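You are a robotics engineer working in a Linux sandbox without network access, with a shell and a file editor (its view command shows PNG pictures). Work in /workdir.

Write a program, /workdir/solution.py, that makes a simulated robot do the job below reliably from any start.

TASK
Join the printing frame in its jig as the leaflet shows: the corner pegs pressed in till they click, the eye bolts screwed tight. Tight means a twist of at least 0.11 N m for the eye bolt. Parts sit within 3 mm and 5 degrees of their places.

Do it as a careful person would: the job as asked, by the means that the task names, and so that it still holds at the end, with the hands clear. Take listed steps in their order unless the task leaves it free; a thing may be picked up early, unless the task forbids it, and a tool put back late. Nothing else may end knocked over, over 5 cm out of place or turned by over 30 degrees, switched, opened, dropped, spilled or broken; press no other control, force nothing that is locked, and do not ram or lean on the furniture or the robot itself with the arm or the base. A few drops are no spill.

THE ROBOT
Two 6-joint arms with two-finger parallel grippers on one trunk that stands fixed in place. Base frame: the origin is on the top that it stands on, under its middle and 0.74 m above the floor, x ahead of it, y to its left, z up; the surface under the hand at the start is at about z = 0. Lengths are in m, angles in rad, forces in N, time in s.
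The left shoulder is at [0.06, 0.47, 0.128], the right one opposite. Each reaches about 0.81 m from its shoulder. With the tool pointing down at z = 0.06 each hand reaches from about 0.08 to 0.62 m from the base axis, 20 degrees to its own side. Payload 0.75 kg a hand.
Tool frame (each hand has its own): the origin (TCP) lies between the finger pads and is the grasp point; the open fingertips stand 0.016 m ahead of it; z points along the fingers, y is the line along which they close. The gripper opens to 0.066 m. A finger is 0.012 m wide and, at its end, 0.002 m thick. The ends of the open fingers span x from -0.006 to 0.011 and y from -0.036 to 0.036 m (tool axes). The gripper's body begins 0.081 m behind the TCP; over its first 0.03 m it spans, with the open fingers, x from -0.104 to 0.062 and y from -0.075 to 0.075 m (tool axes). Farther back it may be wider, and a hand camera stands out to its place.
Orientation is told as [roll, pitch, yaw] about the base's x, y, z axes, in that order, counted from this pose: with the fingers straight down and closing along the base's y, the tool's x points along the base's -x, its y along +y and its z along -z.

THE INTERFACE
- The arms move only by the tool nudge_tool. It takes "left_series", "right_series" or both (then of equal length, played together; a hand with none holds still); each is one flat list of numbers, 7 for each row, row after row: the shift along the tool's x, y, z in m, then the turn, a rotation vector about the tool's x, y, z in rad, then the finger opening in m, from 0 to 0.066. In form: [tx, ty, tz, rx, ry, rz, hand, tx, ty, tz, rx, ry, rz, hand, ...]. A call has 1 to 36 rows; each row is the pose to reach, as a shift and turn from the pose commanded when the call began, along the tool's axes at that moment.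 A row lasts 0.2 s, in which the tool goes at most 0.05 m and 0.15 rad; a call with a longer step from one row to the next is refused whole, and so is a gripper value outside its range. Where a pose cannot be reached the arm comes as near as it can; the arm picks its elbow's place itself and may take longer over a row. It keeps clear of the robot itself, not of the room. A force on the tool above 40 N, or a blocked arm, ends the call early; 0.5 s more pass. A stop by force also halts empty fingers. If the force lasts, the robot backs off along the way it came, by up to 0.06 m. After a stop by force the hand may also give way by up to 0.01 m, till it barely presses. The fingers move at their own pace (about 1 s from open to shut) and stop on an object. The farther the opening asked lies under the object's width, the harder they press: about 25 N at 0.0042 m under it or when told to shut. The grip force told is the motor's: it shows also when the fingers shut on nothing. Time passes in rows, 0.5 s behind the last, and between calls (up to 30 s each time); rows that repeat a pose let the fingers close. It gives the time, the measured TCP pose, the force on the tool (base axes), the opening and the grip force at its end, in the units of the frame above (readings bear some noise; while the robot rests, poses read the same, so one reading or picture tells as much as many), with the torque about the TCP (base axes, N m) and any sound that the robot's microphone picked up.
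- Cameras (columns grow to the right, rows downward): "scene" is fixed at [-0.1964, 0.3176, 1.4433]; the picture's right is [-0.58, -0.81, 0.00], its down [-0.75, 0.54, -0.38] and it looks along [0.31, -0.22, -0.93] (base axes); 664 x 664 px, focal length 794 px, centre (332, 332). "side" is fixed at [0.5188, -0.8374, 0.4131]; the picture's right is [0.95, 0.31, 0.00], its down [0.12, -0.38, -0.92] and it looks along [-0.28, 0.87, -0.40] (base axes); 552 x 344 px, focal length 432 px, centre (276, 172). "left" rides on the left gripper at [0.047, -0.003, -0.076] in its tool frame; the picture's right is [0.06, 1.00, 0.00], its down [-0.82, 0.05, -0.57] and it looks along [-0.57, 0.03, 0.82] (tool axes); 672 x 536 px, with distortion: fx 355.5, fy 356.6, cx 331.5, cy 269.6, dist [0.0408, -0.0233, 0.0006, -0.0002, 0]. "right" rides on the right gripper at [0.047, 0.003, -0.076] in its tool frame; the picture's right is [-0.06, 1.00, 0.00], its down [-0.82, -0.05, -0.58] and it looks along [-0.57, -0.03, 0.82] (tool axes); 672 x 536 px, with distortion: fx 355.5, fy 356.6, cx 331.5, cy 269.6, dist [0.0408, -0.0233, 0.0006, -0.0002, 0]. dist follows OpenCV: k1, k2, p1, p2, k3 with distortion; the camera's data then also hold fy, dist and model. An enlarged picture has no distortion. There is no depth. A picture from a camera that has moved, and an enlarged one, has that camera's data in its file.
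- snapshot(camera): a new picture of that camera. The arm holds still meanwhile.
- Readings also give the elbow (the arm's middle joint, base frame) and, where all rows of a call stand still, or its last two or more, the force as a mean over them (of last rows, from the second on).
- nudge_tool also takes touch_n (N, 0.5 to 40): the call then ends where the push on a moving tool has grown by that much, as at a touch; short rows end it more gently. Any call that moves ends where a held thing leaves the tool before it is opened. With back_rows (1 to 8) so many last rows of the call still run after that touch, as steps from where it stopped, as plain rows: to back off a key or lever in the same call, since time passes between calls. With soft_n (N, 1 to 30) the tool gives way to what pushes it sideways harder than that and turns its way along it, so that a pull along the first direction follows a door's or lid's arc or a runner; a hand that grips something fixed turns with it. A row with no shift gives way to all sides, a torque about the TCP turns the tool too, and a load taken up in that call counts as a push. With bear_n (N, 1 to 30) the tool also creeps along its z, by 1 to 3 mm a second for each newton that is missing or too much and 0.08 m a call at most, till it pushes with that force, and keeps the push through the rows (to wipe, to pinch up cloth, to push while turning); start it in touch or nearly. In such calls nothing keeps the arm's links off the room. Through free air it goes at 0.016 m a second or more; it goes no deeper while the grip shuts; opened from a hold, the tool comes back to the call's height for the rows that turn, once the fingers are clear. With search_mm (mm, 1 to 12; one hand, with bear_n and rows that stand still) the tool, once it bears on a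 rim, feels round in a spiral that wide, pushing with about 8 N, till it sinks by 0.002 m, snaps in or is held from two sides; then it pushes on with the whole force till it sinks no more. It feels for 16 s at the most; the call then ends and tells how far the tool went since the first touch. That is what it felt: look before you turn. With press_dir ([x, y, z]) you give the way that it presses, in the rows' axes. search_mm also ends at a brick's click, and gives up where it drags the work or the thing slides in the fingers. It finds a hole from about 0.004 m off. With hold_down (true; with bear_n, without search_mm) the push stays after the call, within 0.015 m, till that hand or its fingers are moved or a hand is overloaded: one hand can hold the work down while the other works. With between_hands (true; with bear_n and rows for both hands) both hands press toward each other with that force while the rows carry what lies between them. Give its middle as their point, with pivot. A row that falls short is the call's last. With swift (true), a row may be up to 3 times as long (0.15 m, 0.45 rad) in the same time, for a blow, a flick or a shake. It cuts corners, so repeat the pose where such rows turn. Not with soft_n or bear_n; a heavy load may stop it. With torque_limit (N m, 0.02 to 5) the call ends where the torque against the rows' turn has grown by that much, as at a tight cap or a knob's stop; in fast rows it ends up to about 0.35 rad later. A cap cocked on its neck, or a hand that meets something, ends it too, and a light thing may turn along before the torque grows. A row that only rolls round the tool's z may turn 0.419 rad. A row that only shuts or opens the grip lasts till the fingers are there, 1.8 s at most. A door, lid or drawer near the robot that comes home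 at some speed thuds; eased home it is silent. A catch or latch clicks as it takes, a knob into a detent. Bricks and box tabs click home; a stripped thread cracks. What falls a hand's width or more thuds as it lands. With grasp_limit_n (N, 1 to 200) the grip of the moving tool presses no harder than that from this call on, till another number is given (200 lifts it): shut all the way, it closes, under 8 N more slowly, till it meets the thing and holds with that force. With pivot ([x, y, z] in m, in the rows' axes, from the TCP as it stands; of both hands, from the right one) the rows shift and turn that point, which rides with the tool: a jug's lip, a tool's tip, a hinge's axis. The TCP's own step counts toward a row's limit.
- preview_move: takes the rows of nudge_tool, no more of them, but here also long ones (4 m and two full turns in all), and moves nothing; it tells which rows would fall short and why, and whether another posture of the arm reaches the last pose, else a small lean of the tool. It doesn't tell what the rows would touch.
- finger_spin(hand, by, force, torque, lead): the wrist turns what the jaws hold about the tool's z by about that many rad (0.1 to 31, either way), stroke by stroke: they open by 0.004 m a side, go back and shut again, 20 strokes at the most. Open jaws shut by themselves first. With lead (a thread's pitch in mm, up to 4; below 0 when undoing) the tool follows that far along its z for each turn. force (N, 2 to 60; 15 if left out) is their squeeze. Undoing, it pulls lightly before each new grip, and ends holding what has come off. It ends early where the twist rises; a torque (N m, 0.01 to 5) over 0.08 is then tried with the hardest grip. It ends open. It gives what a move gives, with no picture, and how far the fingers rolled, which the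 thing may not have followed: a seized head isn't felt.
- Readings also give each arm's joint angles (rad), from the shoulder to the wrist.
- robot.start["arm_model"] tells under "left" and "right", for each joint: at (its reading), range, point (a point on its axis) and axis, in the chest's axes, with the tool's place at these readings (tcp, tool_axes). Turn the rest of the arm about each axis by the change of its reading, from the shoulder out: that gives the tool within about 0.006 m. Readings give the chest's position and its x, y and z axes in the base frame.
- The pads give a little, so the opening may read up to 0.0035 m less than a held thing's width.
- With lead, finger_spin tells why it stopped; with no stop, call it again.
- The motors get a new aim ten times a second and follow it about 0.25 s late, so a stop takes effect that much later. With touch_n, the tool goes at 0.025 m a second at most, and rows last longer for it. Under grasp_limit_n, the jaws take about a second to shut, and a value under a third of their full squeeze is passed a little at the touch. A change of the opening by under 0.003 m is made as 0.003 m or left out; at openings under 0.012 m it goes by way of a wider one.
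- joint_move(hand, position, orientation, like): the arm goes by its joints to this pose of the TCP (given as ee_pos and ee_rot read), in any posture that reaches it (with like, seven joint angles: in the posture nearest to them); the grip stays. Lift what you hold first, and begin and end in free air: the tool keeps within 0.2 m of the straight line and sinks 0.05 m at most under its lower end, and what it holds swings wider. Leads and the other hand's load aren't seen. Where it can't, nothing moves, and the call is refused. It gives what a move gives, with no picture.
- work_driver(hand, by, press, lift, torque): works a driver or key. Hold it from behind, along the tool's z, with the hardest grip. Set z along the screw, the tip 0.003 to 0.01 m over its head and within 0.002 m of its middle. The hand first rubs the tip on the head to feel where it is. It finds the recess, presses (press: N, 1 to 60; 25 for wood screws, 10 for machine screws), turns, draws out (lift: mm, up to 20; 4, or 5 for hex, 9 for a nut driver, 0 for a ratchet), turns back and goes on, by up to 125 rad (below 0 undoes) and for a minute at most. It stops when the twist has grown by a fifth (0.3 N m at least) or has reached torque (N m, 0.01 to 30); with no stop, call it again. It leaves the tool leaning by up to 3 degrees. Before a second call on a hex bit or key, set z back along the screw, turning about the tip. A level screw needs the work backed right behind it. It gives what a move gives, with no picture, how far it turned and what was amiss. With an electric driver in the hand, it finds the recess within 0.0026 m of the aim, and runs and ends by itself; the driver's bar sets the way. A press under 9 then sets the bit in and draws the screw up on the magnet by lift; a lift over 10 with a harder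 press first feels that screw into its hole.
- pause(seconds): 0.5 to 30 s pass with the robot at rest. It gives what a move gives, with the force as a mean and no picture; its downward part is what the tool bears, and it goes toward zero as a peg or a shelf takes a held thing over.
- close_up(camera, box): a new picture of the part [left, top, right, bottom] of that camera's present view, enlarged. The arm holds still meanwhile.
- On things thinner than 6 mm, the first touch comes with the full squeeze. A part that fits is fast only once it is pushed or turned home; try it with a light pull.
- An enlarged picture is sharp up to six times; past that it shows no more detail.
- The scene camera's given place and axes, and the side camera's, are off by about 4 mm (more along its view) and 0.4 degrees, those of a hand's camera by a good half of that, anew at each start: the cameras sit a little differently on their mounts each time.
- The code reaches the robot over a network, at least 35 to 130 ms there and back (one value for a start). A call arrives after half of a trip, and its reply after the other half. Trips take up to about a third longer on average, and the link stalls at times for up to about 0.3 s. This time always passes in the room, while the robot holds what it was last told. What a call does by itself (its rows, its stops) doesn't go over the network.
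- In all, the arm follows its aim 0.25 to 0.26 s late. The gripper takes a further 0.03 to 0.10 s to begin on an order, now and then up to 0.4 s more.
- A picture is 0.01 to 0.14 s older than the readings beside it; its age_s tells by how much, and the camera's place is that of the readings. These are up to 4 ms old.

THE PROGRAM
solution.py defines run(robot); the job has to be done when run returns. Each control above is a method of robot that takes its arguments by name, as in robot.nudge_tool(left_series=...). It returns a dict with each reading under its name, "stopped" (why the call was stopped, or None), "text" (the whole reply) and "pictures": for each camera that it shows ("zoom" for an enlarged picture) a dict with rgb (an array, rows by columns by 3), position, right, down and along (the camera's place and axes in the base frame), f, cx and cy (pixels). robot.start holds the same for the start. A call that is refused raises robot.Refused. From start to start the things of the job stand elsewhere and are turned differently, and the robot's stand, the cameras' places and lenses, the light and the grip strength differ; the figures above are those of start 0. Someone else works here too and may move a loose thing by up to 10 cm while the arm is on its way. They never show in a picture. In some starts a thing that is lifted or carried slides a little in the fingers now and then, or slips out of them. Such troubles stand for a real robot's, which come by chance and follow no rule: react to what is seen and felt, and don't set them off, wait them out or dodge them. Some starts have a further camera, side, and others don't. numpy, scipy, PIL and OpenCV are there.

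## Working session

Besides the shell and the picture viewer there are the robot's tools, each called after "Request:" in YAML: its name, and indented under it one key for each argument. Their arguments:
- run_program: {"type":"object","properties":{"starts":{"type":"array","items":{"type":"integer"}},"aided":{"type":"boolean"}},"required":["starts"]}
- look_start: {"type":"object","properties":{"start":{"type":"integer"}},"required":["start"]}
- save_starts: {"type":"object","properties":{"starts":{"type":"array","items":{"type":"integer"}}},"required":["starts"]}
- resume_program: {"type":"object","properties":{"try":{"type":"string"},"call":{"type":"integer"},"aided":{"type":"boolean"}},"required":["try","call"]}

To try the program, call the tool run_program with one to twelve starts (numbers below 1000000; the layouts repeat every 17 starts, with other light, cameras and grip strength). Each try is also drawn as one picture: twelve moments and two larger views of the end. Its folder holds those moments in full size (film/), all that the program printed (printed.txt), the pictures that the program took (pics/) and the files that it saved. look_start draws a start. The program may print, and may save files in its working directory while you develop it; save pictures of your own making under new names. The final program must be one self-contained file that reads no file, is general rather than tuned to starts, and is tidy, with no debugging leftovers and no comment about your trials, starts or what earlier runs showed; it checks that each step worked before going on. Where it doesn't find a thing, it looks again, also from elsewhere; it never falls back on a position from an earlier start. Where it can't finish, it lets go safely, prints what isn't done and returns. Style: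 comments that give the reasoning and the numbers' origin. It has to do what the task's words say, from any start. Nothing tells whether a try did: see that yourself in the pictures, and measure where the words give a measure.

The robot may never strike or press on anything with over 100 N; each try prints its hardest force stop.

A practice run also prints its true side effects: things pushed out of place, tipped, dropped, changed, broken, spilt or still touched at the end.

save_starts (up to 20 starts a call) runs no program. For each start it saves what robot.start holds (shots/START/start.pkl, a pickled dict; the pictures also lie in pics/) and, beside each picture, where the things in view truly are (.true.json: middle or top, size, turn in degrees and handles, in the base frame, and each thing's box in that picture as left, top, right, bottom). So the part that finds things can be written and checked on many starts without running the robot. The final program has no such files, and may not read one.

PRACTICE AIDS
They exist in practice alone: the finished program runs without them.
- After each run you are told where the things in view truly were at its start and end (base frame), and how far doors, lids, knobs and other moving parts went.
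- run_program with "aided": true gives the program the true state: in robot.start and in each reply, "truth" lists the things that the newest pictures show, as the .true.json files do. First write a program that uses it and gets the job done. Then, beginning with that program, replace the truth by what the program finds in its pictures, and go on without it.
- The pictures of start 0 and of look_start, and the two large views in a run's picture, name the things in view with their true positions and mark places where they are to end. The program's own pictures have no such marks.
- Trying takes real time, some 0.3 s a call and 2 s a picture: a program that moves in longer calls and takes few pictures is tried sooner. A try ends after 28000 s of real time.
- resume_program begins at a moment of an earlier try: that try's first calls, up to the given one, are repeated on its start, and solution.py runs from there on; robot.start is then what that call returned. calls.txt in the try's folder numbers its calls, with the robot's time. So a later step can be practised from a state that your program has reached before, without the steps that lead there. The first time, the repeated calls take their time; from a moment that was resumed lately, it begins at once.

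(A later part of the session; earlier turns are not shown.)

Request:
run_program:
  starts: [200,201,202,203,204,205,206,207,208,209,210,211]

```text
start 200: the program ran to its end; ended at 1355 s after 999 calls; force stops 0; side effects: none; picture: runs/042_start200/film.png
truly, at the start (base frame, m): pale long bar middle [0.184, 0.238, 0.012], turned -2.0 degrees; dark long bar middle [0.328, 0.33, 0.012], turned -6.0 degrees; short bar middle [0.385, -0.416, 0.012], turned 97.0 degrees; short bar middle [0.484, -0.225, 0.012], turned -92.0 degrees; corner peg middle [0.227, -0.243, 0.008], turned -31.0 degrees; corner peg middle [0.156, -0.327, 0.008], turned -94.0 degrees; corner peg middle [0.271, -0.267, 0.008], turned 18.0 degrees; corner peg middle [0.279, -0.196, 0.008], turned -91.0 degrees; eye bolt middle [0.38, 0.211, 0.007], turned -75.0 degrees; eye bolt middle [0.229, 0.152, 0.019], turned -111.0 degrees; frame leaflet middle [0.559, 0.04, 0.133], turned -92.0 degrees; peg holder middle [0.285, -0.32, 0.015], turned -90.0 degrees; eye bolt holder middle [0.285, 0.42, 0.012], turned -90.0 degrees
truly, at the end (base frame, m): pale long bar middle [0.21, 0.05, 0.024], turned -90.0 degrees; dark long bar middle [0.36, 0.05, 0.024], turned -91.0 degrees; short bar middle [0.284, -0.055, 0.024], turned 90.0 degrees; short bar middle [0.286, 0.155, 0.024], turned -90.0 degrees; corner peg middle [0.211, 0.155, 0.031], turned -88.0 degrees; corner peg middle [0.209, -0.055, 0.031], turned -159.0 degrees; corner peg middle [0.359, -0.055, 0.031], turned -93.0 degrees; corner peg middle [0.361, 0.155, 0.031], turned -91.0 degrees; eye bolt middle [0.36, 0.1, 0.046], turned -31.0 degrees; eye bolt middle [0.359, 0.0, 0.046], turned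 -1.0 degrees; eye bolt holder middle [0.285, 0.42, 0.012], turned -90.0 degrees; peg holder middle [0.285, -0.32, 0.015], turned -90.0 degrees; lid middle [0.62, -0.56, 0.081], turned -80.0 degrees; empty brown ink tub middle [0.62, -0.56, 0.041], turned -80.0 degrees
Setback: a short bar isn't where it was.
The frame is joined.

start 201: the program ran to its end; ended at 1878 s after 1599 calls; force stops 0; side effects: none; picture: runs/042_start201/film.png
truly, at the start (base frame, m): pale long bar middle [0.185, 0.301, 0.012], turned -165.0 degrees; dark long bar middle [0.469, 0.374, 0.012], turned -168.0 degrees; short bar middle [0.25, -0.183, 0.012], turned 80.0 degrees; short bar middle [0.525, -0.324, 0.012], turned 5.0 degrees; corner peg middle [0.503, -0.109, 0.008], turned -56.0 degrees; corner peg middle [0.214, 0.045, 0.015], turned -168.0 degrees; corner peg middle [0.172, -0.303, 0.008], turned 110.0 degrees; corner peg middle [0.222, -0.066, 0.008], turned -37.0 degrees; eye bolt middle [0.373, 0.568, 0.007], turned -95.0 degrees; eye bolt middle [0.46, 0.476, 0.007], turned 145.0 degrees; peg holder middle [0.335, -0.27, 0.015], turned -90.0 degrees; frame leaflet middle [0.631, 0.063, 0.133], turned -91.0 degrees; eye bolt holder middle [0.335, 0.47, 0.012], turned -90.0 degrees
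truly, at the end (base frame, m): pale long bar middle [0.259, 0.101, 0.024], turned 90.0 degrees; dark long bar middle [0.409, 0.101, 0.024], turned -90.0 degrees; short bar middle [0.334, 0.206, 0.024], turned 90.0 degrees; short bar middle [0.334, -0.004, 0.024], turned -90.0 degrees; corner peg middle [0.409, -0.004, 0.031], turned 172.0 degrees; corner peg middle [0.41, 0.206, 0.031], turned 64.0 degrees; corner peg middle [0.259, -0.004, 0.031], turned -123.0 degrees; corner peg middle [0.259, 0.206, 0.031], turned 37.0 degrees; eye bolt middle [0.409, 0.051, 0.046], turned 121.0 degrees; eye bolt middle [0.409, 0.151, 0.046], turned 179.0 degrees; eye bolt holder middle [0.335, 0.47, 0.012], turned -90.0 degrees; peg holder middle [0.335, -0.27, 0.015], turned -90.0 degrees; lid middle [0.67, -0.51, 0.081], turned -80.0 degrees; empty brown ink tub middle [0.67, -0.51, 0.041], turned -80.0 degrees
Setback: a bolt has slipped from the fingers.
Setback: a bolt doesn't stand in its hole.
Setback: a bolt has tipped in the fingers.
The frame is joined.

start 202: the program ran to its end; ended at 1975 s after 1450 calls; force stops 0; side effects: none; picture: runs/042_start202/film.png
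truly, at the start (base frame, m): pale long bar middle [0.526, 0.427, 0.012], turned -121.0 degrees; dark long bar middle [0.256, 0.625, 0.012], turned -14.0 degrees; short bar middle [0.376, -0.063, 0.012], turned -34.0 degrees; short bar middle [0.168, -0.327, 0.012], turned -106.0 degrees; corner peg middle [0.156, -0.127, 0.008], turned 87.0 degrees; corner peg middle [0.29, -0.248, 0.008], turned -59.0 degrees; corner peg middle [0.12, -0.06, 0.008], turned 107.0 degrees; corner peg middle [0.329, -0.318, 0.008], turned -103.0 degrees; eye bolt middle [0.115, 0.33, 0.007], turned -118.0 degrees; eye bolt middle [0.389, 0.1, 0.019], turned -35.0 degrees; peg holder middle [0.252, -0.212, 0.015], turned -78.0 degrees; frame leaflet middle [0.593, 0.068, 0.133], turned -88.0 degrees; eye bolt holder middle [0.285, 0.52, 0.012], turned -90.0 degrees
truly, at the end (base frame, m): pale long bar middle [0.21, 0.15, 0.024], turned 90.0 degrees; dark long bar middle [0.36, 0.151, 0.024], turned 89.0 degrees; short bar middle [0.285, 0.255, 0.024], turned 90.0 degrees; short bar middle [0.284, 0.046, 0.024], turned 90.0 degrees; corner peg middle [0.21, 0.255, 0.031], turned -119.0 degrees; corner peg middle [0.359, 0.046, 0.031], turned 170.0 degrees; corner peg middle [0.361, 0.256, 0.031], turned -134.0 degrees; corner peg middle [0.209, 0.045, 0.031], turned -179.0 degrees; eye bolt middle [0.359, 0.101, 0.046], turned -1.0 degrees; eye bolt middle [0.36, 0.201, 0.046], turned 120.0 degrees; eye bolt holder middle [0.285, 0.52, 0.012], turned -90.0 degrees; lid middle [0.62, -0.46, 0.081], turned -80.0 degrees; empty brown ink tub middle [0.62, -0.46, 0.041], turned -80.0 degrees; peg holder middle [0.252, -0.212, 0.015], turned -78.0 degrees
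Setback: something is in the way beside a short bar.
Setback: a short bar won't go into the jig.
Setback: a short bar has slipped from the fingers.
The frame is joined.

start 203: the program ran to its end; ended at 1321 s after 992 calls; force stops 0; side effects: none; picture: runs/042_start203/film.png
truly, at the start (base frame, m): pale long bar middle [0.309, 0.363, 0.012], turned 0.0 degrees; dark long bar middle [0.465, 0.433, 0.012], turned 175.0 degrees; short bar middle [0.262, -0.097, 0.012], turned -90.0 degrees; short bar middle [0.123, -0.297, 0.012], turned 95.0 degrees; corner peg middle [0.421, -0.204, 0.008], turned 85.0 degrees; corner peg middle [0.241, -0.275, 0.008], turned -114.0 degrees; corner peg middle [0.435, 0.032, 0.008], turned 153.0 degrees; corner peg middle [0.362, -0.303, 0.008], turned 88.0 degrees; eye bolt middle [0.387, 0.566, 0.007], turned 39.0 degrees; eye bolt middle [0.348, 0.195, 0.019], turned 149.0 degrees; peg holder middle [0.285, -0.22, 0.015], turned -90.0 degrees; eye bolt holder middle [0.285, 0.52, 0.012], turned -90.0 degrees; frame leaflet middle [0.601, 0.168, 0.133], turned -90.0 degrees
truly, at the end (base frame, m): pale long bar middle [0.21, 0.15, 0.024], turned 90.0 degrees; dark long bar middle [0.36, 0.151, 0.024], turned -91.0 degrees; short bar middle [0.285, 0.256, 0.024], turned -90.0 degrees; short bar middle [0.284, 0.046, 0.024], turned 90.0 degrees; corner peg middle [0.21, 0.255, 0.031], turned -106.0 degrees; corner peg middle [0.359, 0.046, 0.031], turned 179.0 degrees; corner peg middle [0.361, 0.256, 0.031], turned 178.0 degrees; corner peg middle [0.209, 0.045, 0.031], turned -176.0 degrees; eye bolt middle [0.359, 0.101, 0.046], turned 74.0 degrees; eye bolt middle [0.36, 0.201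, 0.046], turned 0.0 degrees; eye bolt holder middle [0.285, 0.52, 0.012], turned -90.0 degrees; lid middle [0.62, -0.46, 0.081], turned -80.0 degrees; peg holder middle [0.285, -0.22, 0.015], turned -90.0 degrees; empty brown ink tub middle [0.62, -0.46, 0.041], turned -80.0 degrees; frame leaflet middle [0.601, 0.168, 0.133], turned -90.0 degrees
The frame is joined.

start 204: the program ran to its end; ended at 1409 s after 1113 calls; force stops 0; side effects: none; picture: runs/042_start204/film.png
truly, at the start (base frame, m): pale long bar middle [0.223, 0.27, 0.012], turned 6.0 degrees; dark long bar middle [0.315, 0.394, 0.012], turned 0.0 degrees; short bar middle [0.297, -0.387, 0.012], turned -95.0 degrees; short bar middle [0.297, -0.127, 0.012], turned 55.0 degrees; corner peg middle [0.407, -0.278, 0.008], turned -36.0 degrees; corner peg middle [0.414, -0.03, 0.008], turned 23.0 degrees; corner peg middle [0.13, -0.183, 0.008], turned -117.0 degrees; corner peg middle [0.302, -0.218, 0.008], turned 6.0 degrees; eye bolt middle [0.325, 0.518, 0.007], turned -46.0 degrees; eye bolt middle [0.268, 0.337, 0.007], turned -46.0 degrees; peg holder middle [0.285, -0.27, 0.015], turned -90.0 degrees; frame leaflet middle [0.574, 0.197, 0.133], turned -84.0 degrees; eye bolt holder middle [0.251, 0.482, 0.012], turned -68.0 degrees
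truly, at the end (base frame, m): pale long bar middle [0.21, 0.1, 0.024], turned 90.0 degrees; dark long bar middle [0.36, 0.1, 0.024], turned 89.0 degrees; short bar middle [0.284, -0.005, 0.024], turned 90.0 degrees; short bar middle [0.286, 0.205, 0.024], turned 90.0 degrees; corner peg middle [0.21, -0.005, 0.031], turned -60.0 degrees; corner peg middle [0.361, 0.205, 0.031], turned 159.0 degrees; corner peg middle [0.21, 0.205, 0.031], turned -81.0 degrees; corner peg middle [0.359, -0.005, 0.031], turned -173.0 degrees; eye bolt middle [0.359, 0.05, 0.046], turned 44.0 degrees; eye bolt middle [0.36, 0.15, 0.046], turned 119.0 degrees; eye bolt holder middle [0.25, 0.48, 0.012], turned -69.0 degrees; peg holder middle [0.286, -0.269, 0.015], turned -89.0 degrees; lid middle [0.62, -0.51, 0.081], turned -80.0 degrees; empty brown ink tub middle [0.62, -0.51, 0.041], turned -80.0 degrees; frame leaflet middle [0.574, 0.197, 0.133], turned -84.0 degrees
The frame is joined.

start 205: the program ran to its end; ended at 1665 s after 1251 calls; force stops 0; side effects: none; picture: runs/042_start205/film.png
truly, at the start (base frame, m): pale long bar middle [0.227, 0.207, 0.012], turned 179.0 degrees; dark long bar middle [0.272, 0.298, 0.012], turned 6.0 degrees; short bar middle [0.365, -0.206, 0.012], turned -92.0 degrees; short bar middle [0.278, -0.273, 0.012], turned -99.0 degrees; corner peg middle [0.196, -0.148, 0.008], turned 42.0 degrees; corner peg middle [0.474, -0.381, 0.008], turned -36.0 degrees; corner peg middle [0.213, -0.109, 0.014], turned -178.0 degrees; corner peg middle [0.229, -0.16, 0.008], turned -108.0 degrees; eye bolt middle [0.291, -0.072, 0.019], turned 26.0 degrees; eye bolt middle [0.286, 0.446, 0.007], turned 160.0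 degrees; frame leaflet middle [0.581, -0.008, 0.133], turned -89.0 degrees; peg holder middle [0.335, -0.37, 0.015], turned -90.0 degrees; eye bolt holder middle [0.335, 0.37, 0.012], turned -90.0 degrees
truly, at the end (base frame, m): pale long bar middle [0.26, 0.0, 0.024], turned 90.0 degrees; dark long bar middle [0.41, -0.001, 0.024], turned -91.0 degrees; short bar middle [0.335, 0.105, 0.024], turned 90.0 degrees; short bar middle [0.334, -0.106, 0.024], turned -90.0 degrees; corner peg middle [0.26, 0.105, 0.031], turned -47.0 degrees; corner peg middle [0.259, -0.105, 0.031], turned 165.0 degrees; corner peg middle [0.411, 0.104, 0.031], turned -112.0 degrees; corner peg middle [0.409, -0.106, 0.032], turned -141.0 degrees; eye bolt middle [0.41, 0.049, 0.046], turned -2.0 degrees; eye bolt middle [0.409, -0.051, 0.046], turned 176.0 degrees; peg holder middle [0.335, -0.37, 0.015], turned -90.0 degrees; eye bolt holder middle [0.335, 0.37, 0.012], turned -90.0 degrees; lid middle [0.67, -0.61, 0.081], turned -80.0 degrees; empty brown ink tub middle [0.67, -0.61, 0.041], turned -80.0 degrees
Setback: a short bar won't go into the jig.
Setback: a peg has slipped from the fingers.
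Setback: a bolt has slipped from the fingers.
The frame is joined.

start 206: the program ran to its end; ended at 1408 s after 1055 calls; force stops 0; side effects: none; picture: runs/042_start206/film.png
truly, at the start (base frame, m): pale long bar middle [0.234, 0.162, 0.012], turned 176.0 degrees; dark long bar middle [0.305, 0.246, 0.012], turned -2.0 degrees; short bar middle [0.143, -0.201, 0.012], turned -114.0 degrees; short bar middle [0.03, -0.316, 0.012], turned 77.0 degrees; corner peg middle [0.328, -0.288, 0.008], turned -31.0 degrees; corner peg middle [0.281, -0.463, 0.008], turned 77.0 degrees; corner peg middle [0.455, -0.375, 0.008], turned -99.0 degrees; corner peg middle [0.325, -0.471, 0.008], turned 143.0 degrees; eye bolt middle [0.393, 0.196, 0.007], turned -83.0 degrees; eye bolt middle [0.317, 0.097, 0.015], turned 153.0 degrees; peg holder middle [0.285, -0.42, 0.015], turned -90.0 degrees; frame leaflet middle [0.583, -0.116, 0.133], turned -87.0 degrees; eye bolt holder middle [0.285, 0.32, 0.012], turned -90.0 degrees
truly, at the end (base frame, m): pale long bar middle [0.21, -0.05, 0.024], turned 90.0 degrees; dark long bar middle [0.36, -0.05, 0.024], turned -91.0 degrees; short bar middle [0.285, 0.055, 0.024], turned -90.0 degrees; short bar middle [0.284, -0.155, 0.024], turned -90.0 degrees; corner peg middle [0.361, 0.055, 0.032], turned -171.0 degrees; corner peg middle [0.209, -0.155, 0.031], turned -49.0 degrees; corner peg middle [0.21, 0.055, 0.031], turned 175.0 degrees; corner peg middle [0.359, -0.155, 0.031], turned 110.0 degrees; eye bolt middle [0.359, -0.1, 0.046], turned 0.0 degrees; eye bolt middle [0.36, 0.0, 0.046], turned -1.0 degrees; peg holder middle [0.284, -0.419, 0.015], turned -90.0 degrees; eye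 bolt holder middle [0.285, 0.32, 0.012], turned -90.0 degrees; lid middle [0.62, -0.66, 0.081], turned -80.0 degrees; empty brown ink tub middle [0.62, -0.66, 0.041], turned -80.0 degrees; frame leaflet middle [0.583, -0.116, 0.133], turned -87.0 degrees
The frame is joined.

start 207: the program ran to its end; ended at 1785 s after 1277 calls; force stops 0; side effects: none; picture: runs/042_start207/film.png
truly, at the start (base frame, m): pale long bar middle [0.318, 0.215, 0.012], turned -1.0 degrees; dark long bar middle [0.335, 0.292, 0.012], turned 11.0 degrees; short bar middle [0.101, -0.287, 0.012], turned 79.0 degrees; short bar middle [0.47, -0.274, 0.012], turned 81.0 degrees; corner peg middle [0.381, -0.179, 0.008], turned -150.0 degrees; corner peg middle [0.299, -0.182, 0.008], turned -80.0 degrees; corner peg middle [0.333, -0.433, 0.008], turned -125.0 degrees; corner peg middle [0.427, -0.464, 0.008], turned -17.0 degrees; eye bolt middle [0.279, 0.158, 0.009], turned 54.0 degrees; eye bolt middle [0.349, -0.026, 0.019], turned -2.0 degrees; peg holder middle [0.335, -0.37, 0.015], turned -90.0 degrees; frame leaflet middle [0.589, 0.02, 0.133], turned -91.0 degrees; eye bolt holder middle [0.335, 0.37, 0.012], turned -90.0 degrees
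truly, at the end (base frame, m): pale long bar middle [0.259, 0.0, 0.024], turned -90.0 degrees; dark long bar middle [0.41, -0.001, 0.024], turned -91.0 degrees; short bar middle [0.334, -0.105, 0.024], turned 90.0 degrees; short bar middle [0.335, 0.105, 0.024], turned -90.0 degrees; corner peg middle [0.411, 0.104, 0.031], turned -82.0 degrees; corner peg middle [0.26, 0.105, 0.031], turned -52.0 degrees; corner peg middle [0.409, -0.106, 0.031], turned 116.0 degrees; corner peg middle [0.259, -0.105, 0.031], turned 130.0 degrees; eye bolt middle [0.409, -0.051, 0.046], turned 180.0 degrees; eye bolt middle [0.41, 0.049, 0.046], turned -1.0 degrees; peg holder middle [0.335, -0.37, 0.015], turned -90.0 degrees; eye bolt holder middle [0.335, 0.37, 0.012], turned -90.0 degrees; lid middle [0.67, -0.61, 0.081], turned -80.0 degrees; empty brown ink tub middle [0.67, -0.61, 0.041], turned -80.0 degrees
Setback: there is no room to stand a bolt up.
Setback: a bolt had to be drawn into the open.
Setback: a bolt has slipped from the fingers.
Setback: a bolt has slipped from the fingers.
Setback: a bolt has slipped from the fingers.
The frame is joined.

start 208: the program ran to its end; ended at 1634 s after 1207 calls; force stops 0; side effects: none; picture: runs/042_start208/film.png
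truly, at the start (base frame, m): pale long bar middle [0.187, 0.095, 0.012], turned -172.0 degrees; dark long bar middle [0.52, 0.189, 0.012], turned -6.0 degrees; short bar middle [0.173, -0.294, 0.012], turned -142.0 degrees; short bar middle [0.449, -0.357, 0.012], turned 1.0 degrees; corner peg middle [0.392, -0.327, 0.008], turned 67.0 degrees; corner peg middle [0.218, -0.477, 0.008], turned 169.0 degrees; corner peg middle [0.27, -0.571, 0.008], turned -106.0 degrees; corner peg middle [0.311, -0.323, 0.008], turned -45.0 degrees; eye bolt middle [0.433, 0.277, 0.007], turned -131.0 degrees; eye bolt middle [0.428, 0.061, 0.011], turned 0.0 degrees; peg holder middle [0.331, -0.504, 0.015], turned -92.0 degrees; eye bolt holder middle [0.335, 0.27, 0.012], turned -90.0 degrees; frame leaflet middle [0.611, -0.183, 0.133], turned -90.0 degrees
truly, at the end (base frame, m): pale long bar middle [0.26, -0.1, 0.024], turned -90.0 degrees; dark long bar middle [0.41, -0.1, 0.024], turned -91.0 degrees; short bar middle [0.335, 0.005, 0.024], turned -90.0 degrees; short bar middle [0.334, -0.205, 0.024], turned -90.0 degrees; corner peg middle [0.411, 0.005, 0.031], turned -170.0 degrees; corner peg middle [0.409, -0.205, 0.031], turned 17.0 degrees; corner peg middle [0.259, -0.205, 0.031], turned 117.0 degrees; corner peg middle [0.26, 0.005, 0.031], turned 169.0 degrees; eye bolt middle [0.409, -0.15, 0.046], turned 45.0 degrees; eye bolt middle [0.41, -0.05, 0.046], turned -2.0 degrees; peg holder middle [0.331, -0.504, 0.015], turned -92.0 degrees; eye bolt holder middle [0.335, 0.27, 0.012], turned -90.0 degrees; frame leaflet middle [0.611, -0.183, 0.133], turned -90.0 degrees; lid middle [0.67, -0.71, 0.081], turned -80.0 degrees
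Setback: a peg had to be drawn into the open.
Setback: a peg had to be drawn into the open.
Setback: a peg had to be drawn into the open.
Setback: a peg had to be drawn into the open.
The frame is joined.

start 209: the program ran to its end; ended at 1722 s after 1155 calls; force stops 0; side effects: none; picture: runs/042_start209/film.png
truly, at the start (base frame, m): pale long bar middle [0.362, 0.29, 0.012], turned -2.0 degrees; dark long bar middle [0.371, 0.389, 0.012], turned -11.0 degrees; short bar middle [0.474, 0.036, 0.012], turned -176.0 degrees; short bar middle [0.158, -0.332, 0.012], turned -103.0 degrees; corner peg middle [0.204, 0.054, 0.008], turned -77.0 degrees; corner peg middle [0.352, -0.133, 0.008], turned 67.0 degrees; corner peg middle [0.128, -0.197, 0.008], turned 12.0 degrees; corner peg middle [0.376, -0.337, 0.008], turned 33.0 degrees; eye bolt middle [0.397, 0.053, 0.019], turned 118.0 degrees; eye bolt middle [0.209, 0.174, 0.009], turned 172.0 degrees; peg holder middle [0.217, -0.219, 0.015], turned -82.0 degrees; frame leaflet middle [0.634, 0.058, 0.133], turned -95.0 degrees; eye bolt holder middle [0.335, 0.47, 0.012], turned -90.0 degrees
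truly, at the end (base frame, m): pale long bar middle [0.26, 0.101, 0.024], turned 90.0 degrees; dark long bar middle [0.41, 0.101, 0.024], turned 89.0 degrees; short bar middle [0.335, 0.206, 0.024], turned -90.0 degrees; short bar middle [0.334, -0.004, 0.024], turned 90.0 degrees; corner peg middle [0.411, 0.206, 0.031], turned 100.0 degrees; corner peg middle [0.26, 0.206, 0.031], turned -96.0 degrees; corner peg middle [0.259, -0.004, 0.031], turned 126.0 degrees; corner peg middle [0.409, -0.004, 0.031], turned -17.0 degrees; eye bolt middle [0.41, 0.151, 0.046], turned 120.0 degrees; eye bolt middle [0.409, 0.051, 0.046], turned 2.0 degrees; eye bolt holder middle [0.335, 0.47, 0.012], turned -90.0 degrees; peg holder middle [0.217, -0.219, 0.015], turned -82.0 degrees; lid middle [0.67, -0.51, 0.081], turned -80.0 degrees; empty brown ink tub middle [0.67, -0.51, 0.041], turned -80.0 degrees
Setback: a bolt has slipped from the fingers.
Setback: a peg has slipped from the fingers.
Setback: a bolt has slipped from the fingers.
The frame is joined.

start 210: the program ran to its end; ended at 1270 s after 940 calls; force stops 0; side effects: none; picture: runs/042_start210/film.png
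truly, at the start (base frame, m): pale long bar middle [0.303, 0.221, 0.012], turned -1.0 degrees; dark long bar middle [0.262, 0.278, 0.012], turned -2.0 degrees; short bar middle [0.178, -0.192, 0.012], turned -101.0 degrees; short bar middle [0.467, -0.266, 0.012], turned -119.0 degrees; corner peg middle [0.289, -0.43, 0.008], turned -157.0 degrees; corner peg middle [0.321, -0.171, 0.008], turned 123.0 degrees; corner peg middle [0.187, -0.267, 0.008], turned 12.0 degrees; corner peg middle [0.406, -0.165, 0.008], turned -20.0 degrees; eye bolt middle [0.446, 0.389, 0.007], turned -99.0 degrees; eye bolt middle [0.359, 0.427, 0.007], turned 46.0 degrees; peg holder middle [0.335, -0.37, 0.015], turned -90.0 degrees; frame leaflet middle [0.576, 0.114, 0.133], turned -90.0 degrees; eye bolt holder middle [0.335, 0.37, 0.012], turned -90.0 degrees
truly, at the end (base frame, m): pale long bar middle [0.26, 0.0, 0.024], turned 90.0 degrees; dark long bar middle [0.411, 0.001, 0.024], turned -90.0 degrees; short bar middle [0.336, 0.106, 0.024], turned 90.0 degrees; short bar middle [0.336, -0.104, 0.024], turned -90.0 degrees; corner peg middle [0.26, -0.105, 0.031], turned 145.0 degrees; corner peg middle [0.26, 0.105, 0.032], turned -158.0 degrees; corner peg middle [0.411, -0.104, 0.031], turned 141.0 degrees; corner peg middle [0.411, 0.106, 0.031], turned -93.0 degrees; eye bolt middle [0.411, 0.051, 0.046], turned 1.0 degrees; eye bolt middle [0.411, -0.049, 0.046], turned 16.0 degrees; peg holder middle [0.335, -0.37, 0.015], turned -90.0 degrees; eye bolt holder middle [0.335, 0.37, 0.012], turned -90.0 degrees; lid middle [0.67, -0.61, 0.081], turned -80.0 degrees; empty brown ink tub middle [0.67, -0.61, 0.041], turned -80.0 degrees; frame leaflet middle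 [0.576, 0.114, 0.133], turned -90.0 degrees
The frame is joined.

start 211: the program ran to its end; ended at 1751 s after 1158 calls; force stops 1, the hardest at 41 N; side effects: none; picture: runs/042_start211/film.png
truly, at the start (base frame, m): pale long bar middle [0.225, 0.202, 0.012], turned 171.0 degrees; dark long bar middle [0.226, 0.29, 0.012], turned 170.0 degrees; short bar middle [0.134, -0.146, 0.012], turned 82.0 degrees; short bar middle [0.232, -0.254, 0.012], turned -65.0 degrees; corner peg middle [0.481, -0.197, 0.008], turned -38.0 degrees; corner peg middle [0.396, -0.324, 0.008], turned -56.0 degrees; corner peg middle [0.355, -0.452, 0.008], turned 134.0 degrees; corner peg middle [0.444, -0.312, 0.008], turned -167.0 degrees; eye bolt middle [0.411, 0.03, 0.019], turned 16.0 degrees; eye bolt middle [0.44, 0.434, 0.007], turned -57.0 degrees; peg holder middle [0.335, -0.37, 0.015], turned -90.0 degrees; frame leaflet middle [0.585, 0.102, 0.133], turned -84.0 degrees; eye bolt holder middle [0.335, 0.37, 0.012], turned -90.0 degrees
truly, at the end (base frame, m): pale long bar middle [0.26, 0.0, 0.024], turned 90.0 degrees; dark long bar middle [0.41, -0.001, 0.024], turned 89.0 degrees; short bar middle [0.335, 0.105, 0.024], turned 90.0 degrees; short bar middle [0.334, -0.105, 0.024], turned -90.0 degrees; corner peg middle [0.411, 0.104, 0.033], turned -99.0 degrees; corner peg middle [0.26, 0.105, 0.031], turned 92.0 degrees; corner peg middle [0.259, -0.105, 0.031], turned 137.0 degrees; corner peg middle [0.409, -0.106, 0.031], turned 135.0 degrees; eye bolt middle [0.41, 0.049, 0.046], turned -2.0 degrees; eye bolt middle [0.409, -0.051, 0.046], turned -121.0 degrees; peg holder middle [0.335, -0.37, 0.015], turned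 -90.0 degrees; eye bolt holder middle [0.335, 0.37, 0.012], turned -90.0 degrees; lid middle [0.67, -0.61, 0.081], turned -80.0 degrees; empty brown ink tub middle [0.67, -0.61, 0.041], turned -80.0 degrees
Setback: a peg has tipped in the fingers.
Setback: there is no room to stand a bolt up.
Setback: a bolt has slipped from the fingers.
The frame is joined.
```

```bash
cd /workdir; cp solution.py data/solution_v9.py; cp -r dev/parts data/parts_v9; ls runs/042_start211; head -c 1500 runs/042_start211/calls.txt; for r in runs/042_*; do echo $r $(grep -ci click $r/calls.txt); done; cat dev/parts/l_job.py
```

```text
calls.txt
film
film.png
pics
printed.txt
solution.py
1 0.9 s joint_move
2 1.6 s joint_move
3 4.8 s nudge_tool
4 7.8 s nudge_tool
5 10.2 s nudge_tool
6 12.3 s nudge_tool
7 18.5 s nudge_tool
8 20.7 s nudge_tool
9 26.9 s nudge_tool
10 29.3 s nudge_tool
11 29.3 s close_up
12 29.5 s close_up
13 29.7 s close_up
14 29.9 s close_up
15 30.0 s close_up
16 30.2 s close_up
17 30.4 s close_up
18 30.6 s close_up
19 30.8 s close_up
20 33.0 s nudge_tool
21 39.2 s nudge_tool
22 41.4 s nudge_tool
23 47.6 s nudge_tool
24 81.0 s nudge_tool
25 81.8 s joint_move
26 81.8 s snapshot
27 88.3 s nudge_tool
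28 89.1 s joint_move
29 89.1 s snapshot
30 95.2 s nudge_tool
31 96.0 s joint_move
32 96.0 s snapshot
33 99.7 s nudge_tool
34 103.3 s nudge_tool
35 106.7 s nudge_tool
36 107.5 s joint_move
37 107.5 s snapshot
38 114.1 s nudge_tool
39 114.9 s joint_move
40 114.9 s snapshot
41 120.8 s nudge_tool
42 121.6 s joint_move
43 121.7 s snapshot
44 126.4 s nudge_tool
45 130.1 s nudge_tool
46 135.1 s nudge_tool
47 135.9 s joint_move
48 136.0 s snapshot
49 136.7 s close_up
50 163.7 s joint_move
51 164.5 s joint_move
52 165.3 s joint_move
53 166.1 s joint_move
54 166.9 s joint_move
55 167.7 s joint_move
56 168.8 s nudge_tool
57 169.7 s joint_move
58 170.5 s joint_move
59 178.4 s nudge_tool
60 179.6 s nudge_tool
61 180.4 s joint_move
62 181.2 s joint_move
63 182.0 s joint_move
64 182.8 s joint_move
65 183.6 s joint_move
66 184.3 s joint_move
67 185.1 s joint_move
68 185.9 s joint_move
69 187.1 s nudge_tool
70 187.9 s joint_move
71 188.7 s joint_move
72 189.5 s joint_mruns/042_start200 0
runs/042_start201 0
runs/042_start202 0
runs/042_start203 0
runs/042_start204 0
runs/042_start205 0
runs/042_start206 0
runs/042_start207 0
runs/042_start208 0
runs/042_start209 0
runs/042_start210 0
runs/042_start211 0


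# ---------------------------------------------------------------- the job

TIGHT = 0.3  # N m as read: well over the 0.11 asked, as up to 0.1 of the wrist's friction is in it
PATIENCE = 12  # setbacks at one step before the job is given up


class Place:
    """Where one part belongs, the part once it is there, and whether it has been made fast."""

    def __init__(self, name, kind, T):
        self.name, self.kind, self.T = name, kind, T
        self.thing, self.fast, self.turns = None, False, 0.0

    def holds(self, T):
        """Whether a bar at T has both ends within 2.8 mm of this place, either way round."""
        ends = SHAPES[self.kind].holes[:2, :3]
        misses = [norm(carry(T, ends[::way]) - carry(self.T, ends), axis=1) for way in (1, -1)]
        return T[2, 2] > 0.99 and np.max(misses, 1).min() < 0.0028


def places(J):
    """The leaflet's steps, for a jig at J. Each bar goes halfway between its stop and its mates."""
    sides = (("left", -1), ("right", 1))
    yield Place("dark long bar", "dark bar", J @ flat(0, 0.0753, BOARD, 0))
    yield Place("pale long bar", "pale bar", J @ flat(0, -0.0753, BOARD, 0))
    for side, x in sides:
        yield Place(f"{side} short bar", "short bar", J @ flat(0.1053 * x, 0, BOARD, np.pi / 2))
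    for (side, x), (end, y) in itertools.product(sides, (("far", 1), ("near", -1))):
        yield Place(f"{end} {side} peg", "peg", J @ shift((0.105 * x, 0.075 * y, TOP)))
    for side, x in sides:
        yield Place(f"{side} eye bolt", "bolt", J @ shift((0.05 * x, 0.075, TOP)))


def standing(point):
    return [flat(*point, yaw) for yaw in headings(15)]


class Job(Handler):
    def __init__(self, robot):
        super().__init__(robot)
        self.places = []

    def prepare(self):
        plan = self.survey()
        self.room.chart(plan)
        self.whole.T[:3, 3] = plan.eye
        self.room.spot(plan)
        self.room.finish_chart()
        for arm in self.arms:
            self.calibrate(arm)
        self.places = list(places(self.room.jig.T))
        self.search([])

    def loose(self, *kinds):
        return [thing for thing in self.room.of_kind(*kinds) if not thing.mounted]

    def part_for(self, place):
        if not self.loose(place.kind):
            self.room.refuted.clear()  # one of those may have been right after all
            raise Setback(f"a {place.kind} is missing")
        return min(self.loose(place.kind), key=lambda thing: norm(thing.middle - place.T[:3, 3]))

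    def goals(self, place):
        if place.kind in SMALL:
            return standing(place.T[:3, 3] - Z * SHAPES[place.kind].ENTRY)
        return [place.T, place.T @ flat(0, 0, 0, np.pi)]

    # ---- bars

    def clear(self, place, but):
        """Move off the jig what lies in a bar's way, or would be too near it to be picked up."""
        bar = Thing(place.kind, place.T)
        for thing in self.loose(*{other.kind for other in self.places}):
            points = thing.points[self.room.ground.board_distance(thing.points) < -0.005]
            margin = 0.03 if thing.kind in SMALL else 0.012
            if thing is not but and (bar.distance(points) < margin).any():
                planner = Planner(self.room, self.arms, thing)
                goals = [T for to in self.places if to.kind == thing.kind for T in self.goals(to)]
                self.lay_down(self.take(thing, lambda: planner.by_stopover(goals)))

    def lay_bar(self, place):
        thing, goals = self.part_for(place), self.goals(place)
        if not place.holds(thing.T):
            self.clear(place, thing)
            hold, _ = self.bring(self.fetch(thing, goals), goals)
            self.seat_bar(hold.arm, hold.goal)
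            self.let_go(hold.arm, hold.release)
            thing.T = hold.goal
            self.examine(hold.arm, thing)
        if not place.holds(thing.T):
            raise Setback(f"the {place.name} has come to lie beside its place")
        place.thing, place.fast, thing.mounted = thing, True, True

    # ---- pegs

    def sight_hole(self, place, views, held):
        """Correct a place by its hole's dark rim: the frame has 2 mm of play in the jig."""
        views = [view.without(held.bodies(), 3) for view in views]
        T, met, sighted = Rims([(0, 0, 0, held.shape.HOLE)]).fit(place.T, views, LEVEL)
        if met > 0.7 and sighted > 0.5:
            place.T = shift(T[:3, 3])

    def set_small(self, place):
        """Stand a peg or a bolt in its hole, deep enough to stay there by itself.

        A bolt has to be within 0.7 mm of the hole's middle; if it misses, it tries round about.
        """
        holes = np.array(self.room.holes())[:, :3]
        place.T = shift(holes[norm(holes - place.T[:3, 3], axis=1).argmin()])
        thing = self.part_for(place)
        if thing.T[2, 2] < 0.97 or norm(thing.T[:2, 3] - place.T[:2, 3]) > 0.004:
            hold = self.fetch(thing, self.goals(place))
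            arm, tries = hold.arm, [np.zeros(3)] * 3
            if thing.kind == "bolt":
                self.check_hold(arm)
                self.stand_up(arm)
                tries += [*circle(5) * 0.0009, *circle(7) * 0.0016]
            for aside in tries:
                hold, views = self.bring(hold, self.goals(place))
                self.sight_hole(place, views, thing)
                goal = pose(hold.goal[:3, :3], place.T[:3, 3] - Z * thing.shape.ENTRY + aside)
                try:
                    if self.insert(arm, goal):
                        break
                except Setback:  # it may be caught in the hole, so it isn't pulled: a look will tell
                    break
            else:
                raise Setback(f"the {place.name} won't go into its hole")
            self.let_go(arm, hold.release)
        height = np.clip(thing.T[2, 3] - TOP, -thing.shape.SHANK, -0.004) + TOP
        thing.T = flat(*place.T[:2, 3], height, heading(thing.T[:3, 0]))
        place.thing, thing.mounted = thing, True

    def confirm(self, arm, place):
        """See that the part does stand in its hole, and how."""
        thing, hole = place.thing, place.T[:2, 3]
        start = flat(*hole, thing.T[2, 3], heading(thing.T[:3, 0]))
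        T, merit, _ = thing.shape.fit_standing(start, self.views(arm, thing))
        if merit < 0.8 or norm(carry(T, Z * thing.shape.HEAD)[:2] - hole) > 0.005:
            self.dismiss(thing, "doesn't stand in its hole")
        thing.T = T

    def press(self, place):
        """Press a peg home with the shut fingers' ends, harder and harder until it snaps.

        It stands 6 mm proud on its catch, but 10 mm if it is caught on the lower bar.
        """
        thing, planner = place.thing, Planner(self.room, self.arms, place.thing)
        top = place.T[:3, 3] + Z * (Peg.LENGTH - Peg.SHANK)
        poses = [(arm, upright(top, yaw, tilt))
                 for arm in self.arms for yaw in headings(30) for tilt in (0, 0.15, 0.3)]
        arm, H = min(poses, key=lambda way: planner.strain(*way) + 0.1 * self.room.tries(way[1]))
        self.room.tried.append(H)
        self.use(arm)
        arm.opening = 0.03
        arm.travel(above(H))
        self.confirm(arm, place)
        for _ in range(4):
            arm.grip(0)
            arm.settle(above(H, 0.02), 0.001)
            arm.lower(H)
            for force in (12, 17, 21, 24, 27, 29, 31, 33, 35, 37, 39):
                proud = arm.push(H, force)
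                most = 15 if proud > 0.0095 else 35  # the robot stops at 40 N
                if ("snap" in arm.reply["text"] or arm.reply["stopped"] or proud < 0.002
                        or arm.read("force")[2] > most):
                    break
            for _ in range(2):
                proud = arm.push(H, min(force, 24)) if 0.001 < proud < 0.0095 else proud
            arm.step(above(H, max(proud, 0) + 0.008), free=False)
            if proud < 0.0025:
                break
            if proud > 0.0085:
                self.coax(arm, above(H, proud))
        arm.step(above(H))
        if abs(proud) > 0.0025:
            raise Setback(f"the {place.name} won't go home")
        thing.T, place.fast = shift(top - Z * Peg.LENGTH), True

    def coax(self, arm, top):
        """Take a caught peg by its head and feel round for the lower bar's hole."""
        arm.grip(0.03)
        arm.settle(above(top, -0.009), 0.001)
        arm.grip(0)
        height = arm.hand[2, 3]
        for _ in range(3):
            if arm.hand[2, 3] > height - 0.0025:
                arm.feel(5, 3)
        arm.grip(0.03)
        arm.step(above(top, 0.01), free=False)

    # ---- bolts

    def swing_path(self, arm, tip, outward, lean):
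        """Poses of the hand that bring the held bolt's tip to a wall, leaning by that much, and
        keep it there while the bolt comes upright."""
        excess = swing_angle(arm.in_hand) - SWUNG
        end = flat(*tip, heading(outward * excess) + np.pi / 2)
        lean = np.clip(excess, -lean, lean)
        path = [shift(-(outward + Z) * 0.003 * left) @ end @ pose(turn(X * left * lean))
                @ inv(swung(arm.in_hand, SWUNG + left * excess))
                for left in np.linspace(1, 0, 3 + int(abs(excess) / 0.25))]
        return [shift(outward * 0.008) @ path[0]] + path

    def stand_up(self, arm):
        """Swing a bolt, held by the rim of its eye, to point along the fingers: its tip is set
        against a side of the frame, which the jig holds, and the hand goes round it."""
        ways = []
        bars = [thing for thing in self.room.things if thing.mounted and thing.kind not in SMALL]
        alongs, leans = (0, 0.025, -0.025), (0.7, 0.85, 1.0)
        for bar, side, along, lean in itertools.product(bars, (1, -1), alongs, leans):
            tip = carry(bar.T, (along, side * (WIDTH / 2 + 0.0027), BAR - 0.008))
            outward = side * bar.T[:3, 1]
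            path = self.swing_path(arm, tip, outward, lean)
            poses = [above(path[0]), *path, above(path[-1])]
            ease = min(map(arm.ease, poses))
            if ease > 0:
                joints = np.array([arm.true.solve(H) for H in poses])
                room = self.room.clearance(np.vstack([arm.balls(q) for q in joints]))
                if room > 0.005 and np.abs(np.diff(joints, axis=0)).max() < 0.5:
                    worth = min(ease, 0.4) - 0.3 * lean - norm(tip - arm.hand[:3, 3]) / 2
                    ways.append((worth, path, outward))
        if not ways:
            raise Setback("there is no room to stand a bolt up")
        _, path, outward = max(ways, key=lambda way: way[0])
        arm.travel(above(path[0]))
        arm.look()
        for H in [above(path[0], 0.015), *path]:
            arm.step(H, free=False)
        trim = arm.trim.copy()  # what is learnt while pushing sideways doesn't hold in free air
        arm.settle(path[-1], 0.0007)
        arm.trim, arm.in_hand = trim, swung(arm.in_hand)
        arm.step(shift(outward * 0.004) @ path[-1], free=False)
        arm.rise(0.03)

    def screw(self, place):
        """Turn a standing bolt home by half turns, holding its eye by the faces.

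        Its thread has a pitch of 1 mm, so the last 6.5 mm of its shank take some 13 strokes.
        """
        thing, hole = place.thing, place.T[:3, 3]
        arm = max(self.arms, key=lambda arm: arm.ease(upright(hole + 0.04 * Z, 0)))
        first, last, limit = -2.0, np.pi - 2.0, 2.9  # rolls of the wrist: a stroke, and its reserve

        def at(roll, z):
            H = upright((*hole[:2], z), 0)
            return H @ pose(turn(Z * (roll - arm.reach(H @ OFF_AXIS)[5]))) @ OFF_AXIS

        def twist():
            return abs(arm.read("wrist_torque")[2])

        def facing():
            """The first roll at which the fingers face the eye."""
            roll = arm.reach(upright(hole + 0.02 * Z, 0))[5] - heading(thing.T[:3, 0])
            return first - 0.3 + (roll - first + 0.3) % np.pi

        self.use(arm)
        arm.opening = 0.04  # the open fingers go round the eye
        arm.travel(at(facing() + 1, hole[2] + 0.05))
        self.confirm(arm, place)
        z, lowest = (tip + EyeBolt.HEAD - 0.003 for tip in (thing.T[2, 3], hole[2] - EyeBolt.SHANK))
        arm.step(at(facing(), hole[2] + 0.04))
        for _ in range(22):
            roll = facing()
            arm.step(at(roll, z), free=False)
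            arm.settle(at(roll, z), 0.001)
            if not 0.002 < arm.grip(0) < 0.009:
                self.dismiss(thing, "isn't between the fingers")
            # A call's aim scatters with its turn, so the hand is centred anew twice on the way.
            for goal in np.linspace(roll, last, 2 + int((last - roll) / 1.2))[1:]:
                arm.step(at(arm.q[5], z - 0.001), free=False)
                count = 2 + int(abs(goal - arm.aim[5]) / 0.1)
                rows = np.linspace(arm.aim, np.r_[arm.aim[:5], goal], count)
                if arm.send(rows[1:], torque_limit=0.1)["stopped"] or twist() > 0.13:
                    break
            # The twist grows over the last 0.4 rad, and then the collar stands on its seat.
            for ahead, goal in enumerate(np.arange(arm.q[5], limit, 0.025)[1:]):
                if not (arm.reply["stopped"] or 0 < ahead < 6 or twist() > 0.1) or place.fast:
                    break
                arm.step(at(goal, z - 0.001), free=False)
                place.fast = twist() > TIGHT
            turns = (arm.q[5] - roll) / (2 * np.pi)
            z, place.turns = max(lowest, z - turns * 0.001), place.turns + turns
            thing.T = flat(*hole[:2], z + 0.003 - EyeBolt.HEAD, heading(arm.hand[:3, 0]))
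            arm.grip(0.04)
            if place.fast:
                break
        arm.rise(0.025)
        place.fast = place.fast and place.turns > 4
        if not place.fast:
            raise Setback(f"the {place.name} isn't home and tight after {place.turns:.1f} turns")

    # ---- the whole

    def work(self):
        for place in self.places:
            if place.thing not in self.room.things:
                place.thing, place.fast = None, False
                (self.set_small if place.kind in SMALL else self.lay_bar)(place)
            if not place.fast:
                (self.press if place.kind == "peg" else self.screw)(place)

    def inspect(self):
        """A last look, with the hands clear: the head of each peg and bolt has to show within
        3 mm of its place. That vouches for the bars too, which they go through."""
        self.use(None)
        view = self.scene_of(self.room.jig)
        for place, drawn in zip(self.places, places(self.room.jig.T)):
            if place.kind in SMALL:
                head, views = place.thing.shape.head, [self.room.sight(view, place.thing)]
                starts = place.thing.T, pose(place.thing.T[:3, :3], drawn.T[:3, 3])
                starts[1][2, 3] -= place.thing.shape.SHANK
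                T, merit, sighted = best_of(head.fit(start, views, LEVEL) for start in starts)
                place.fast = sighted < 0.3 or merit > 0.6 and norm(gap(T, drawn.T)[:2]) < 0.003


def run(robot):
    job, setbacks = Job(robot), collections.Counter()
    try:
        while max(setbacks.values(), default=0) < PATIENCE:
            try:
                (job.recover if job.places else job.prepare)()
                job.work()
                job.inspect()
                break
            except (Setback, ValueError, IndexError, cv2.error) as setback:  # or a fit has failed
                print(f"Setback: {setback}.")
                setbacks[sum(place.fast for place in job.places)] += 1
    finally:
        job.retire()
    left = [place.name for place in job.places if not place.fast]
    if left or not job.places:
        print(f"Not done: {', '.join(left) or 'all of it'}.")
    else:
        print("The frame is joined.")
```

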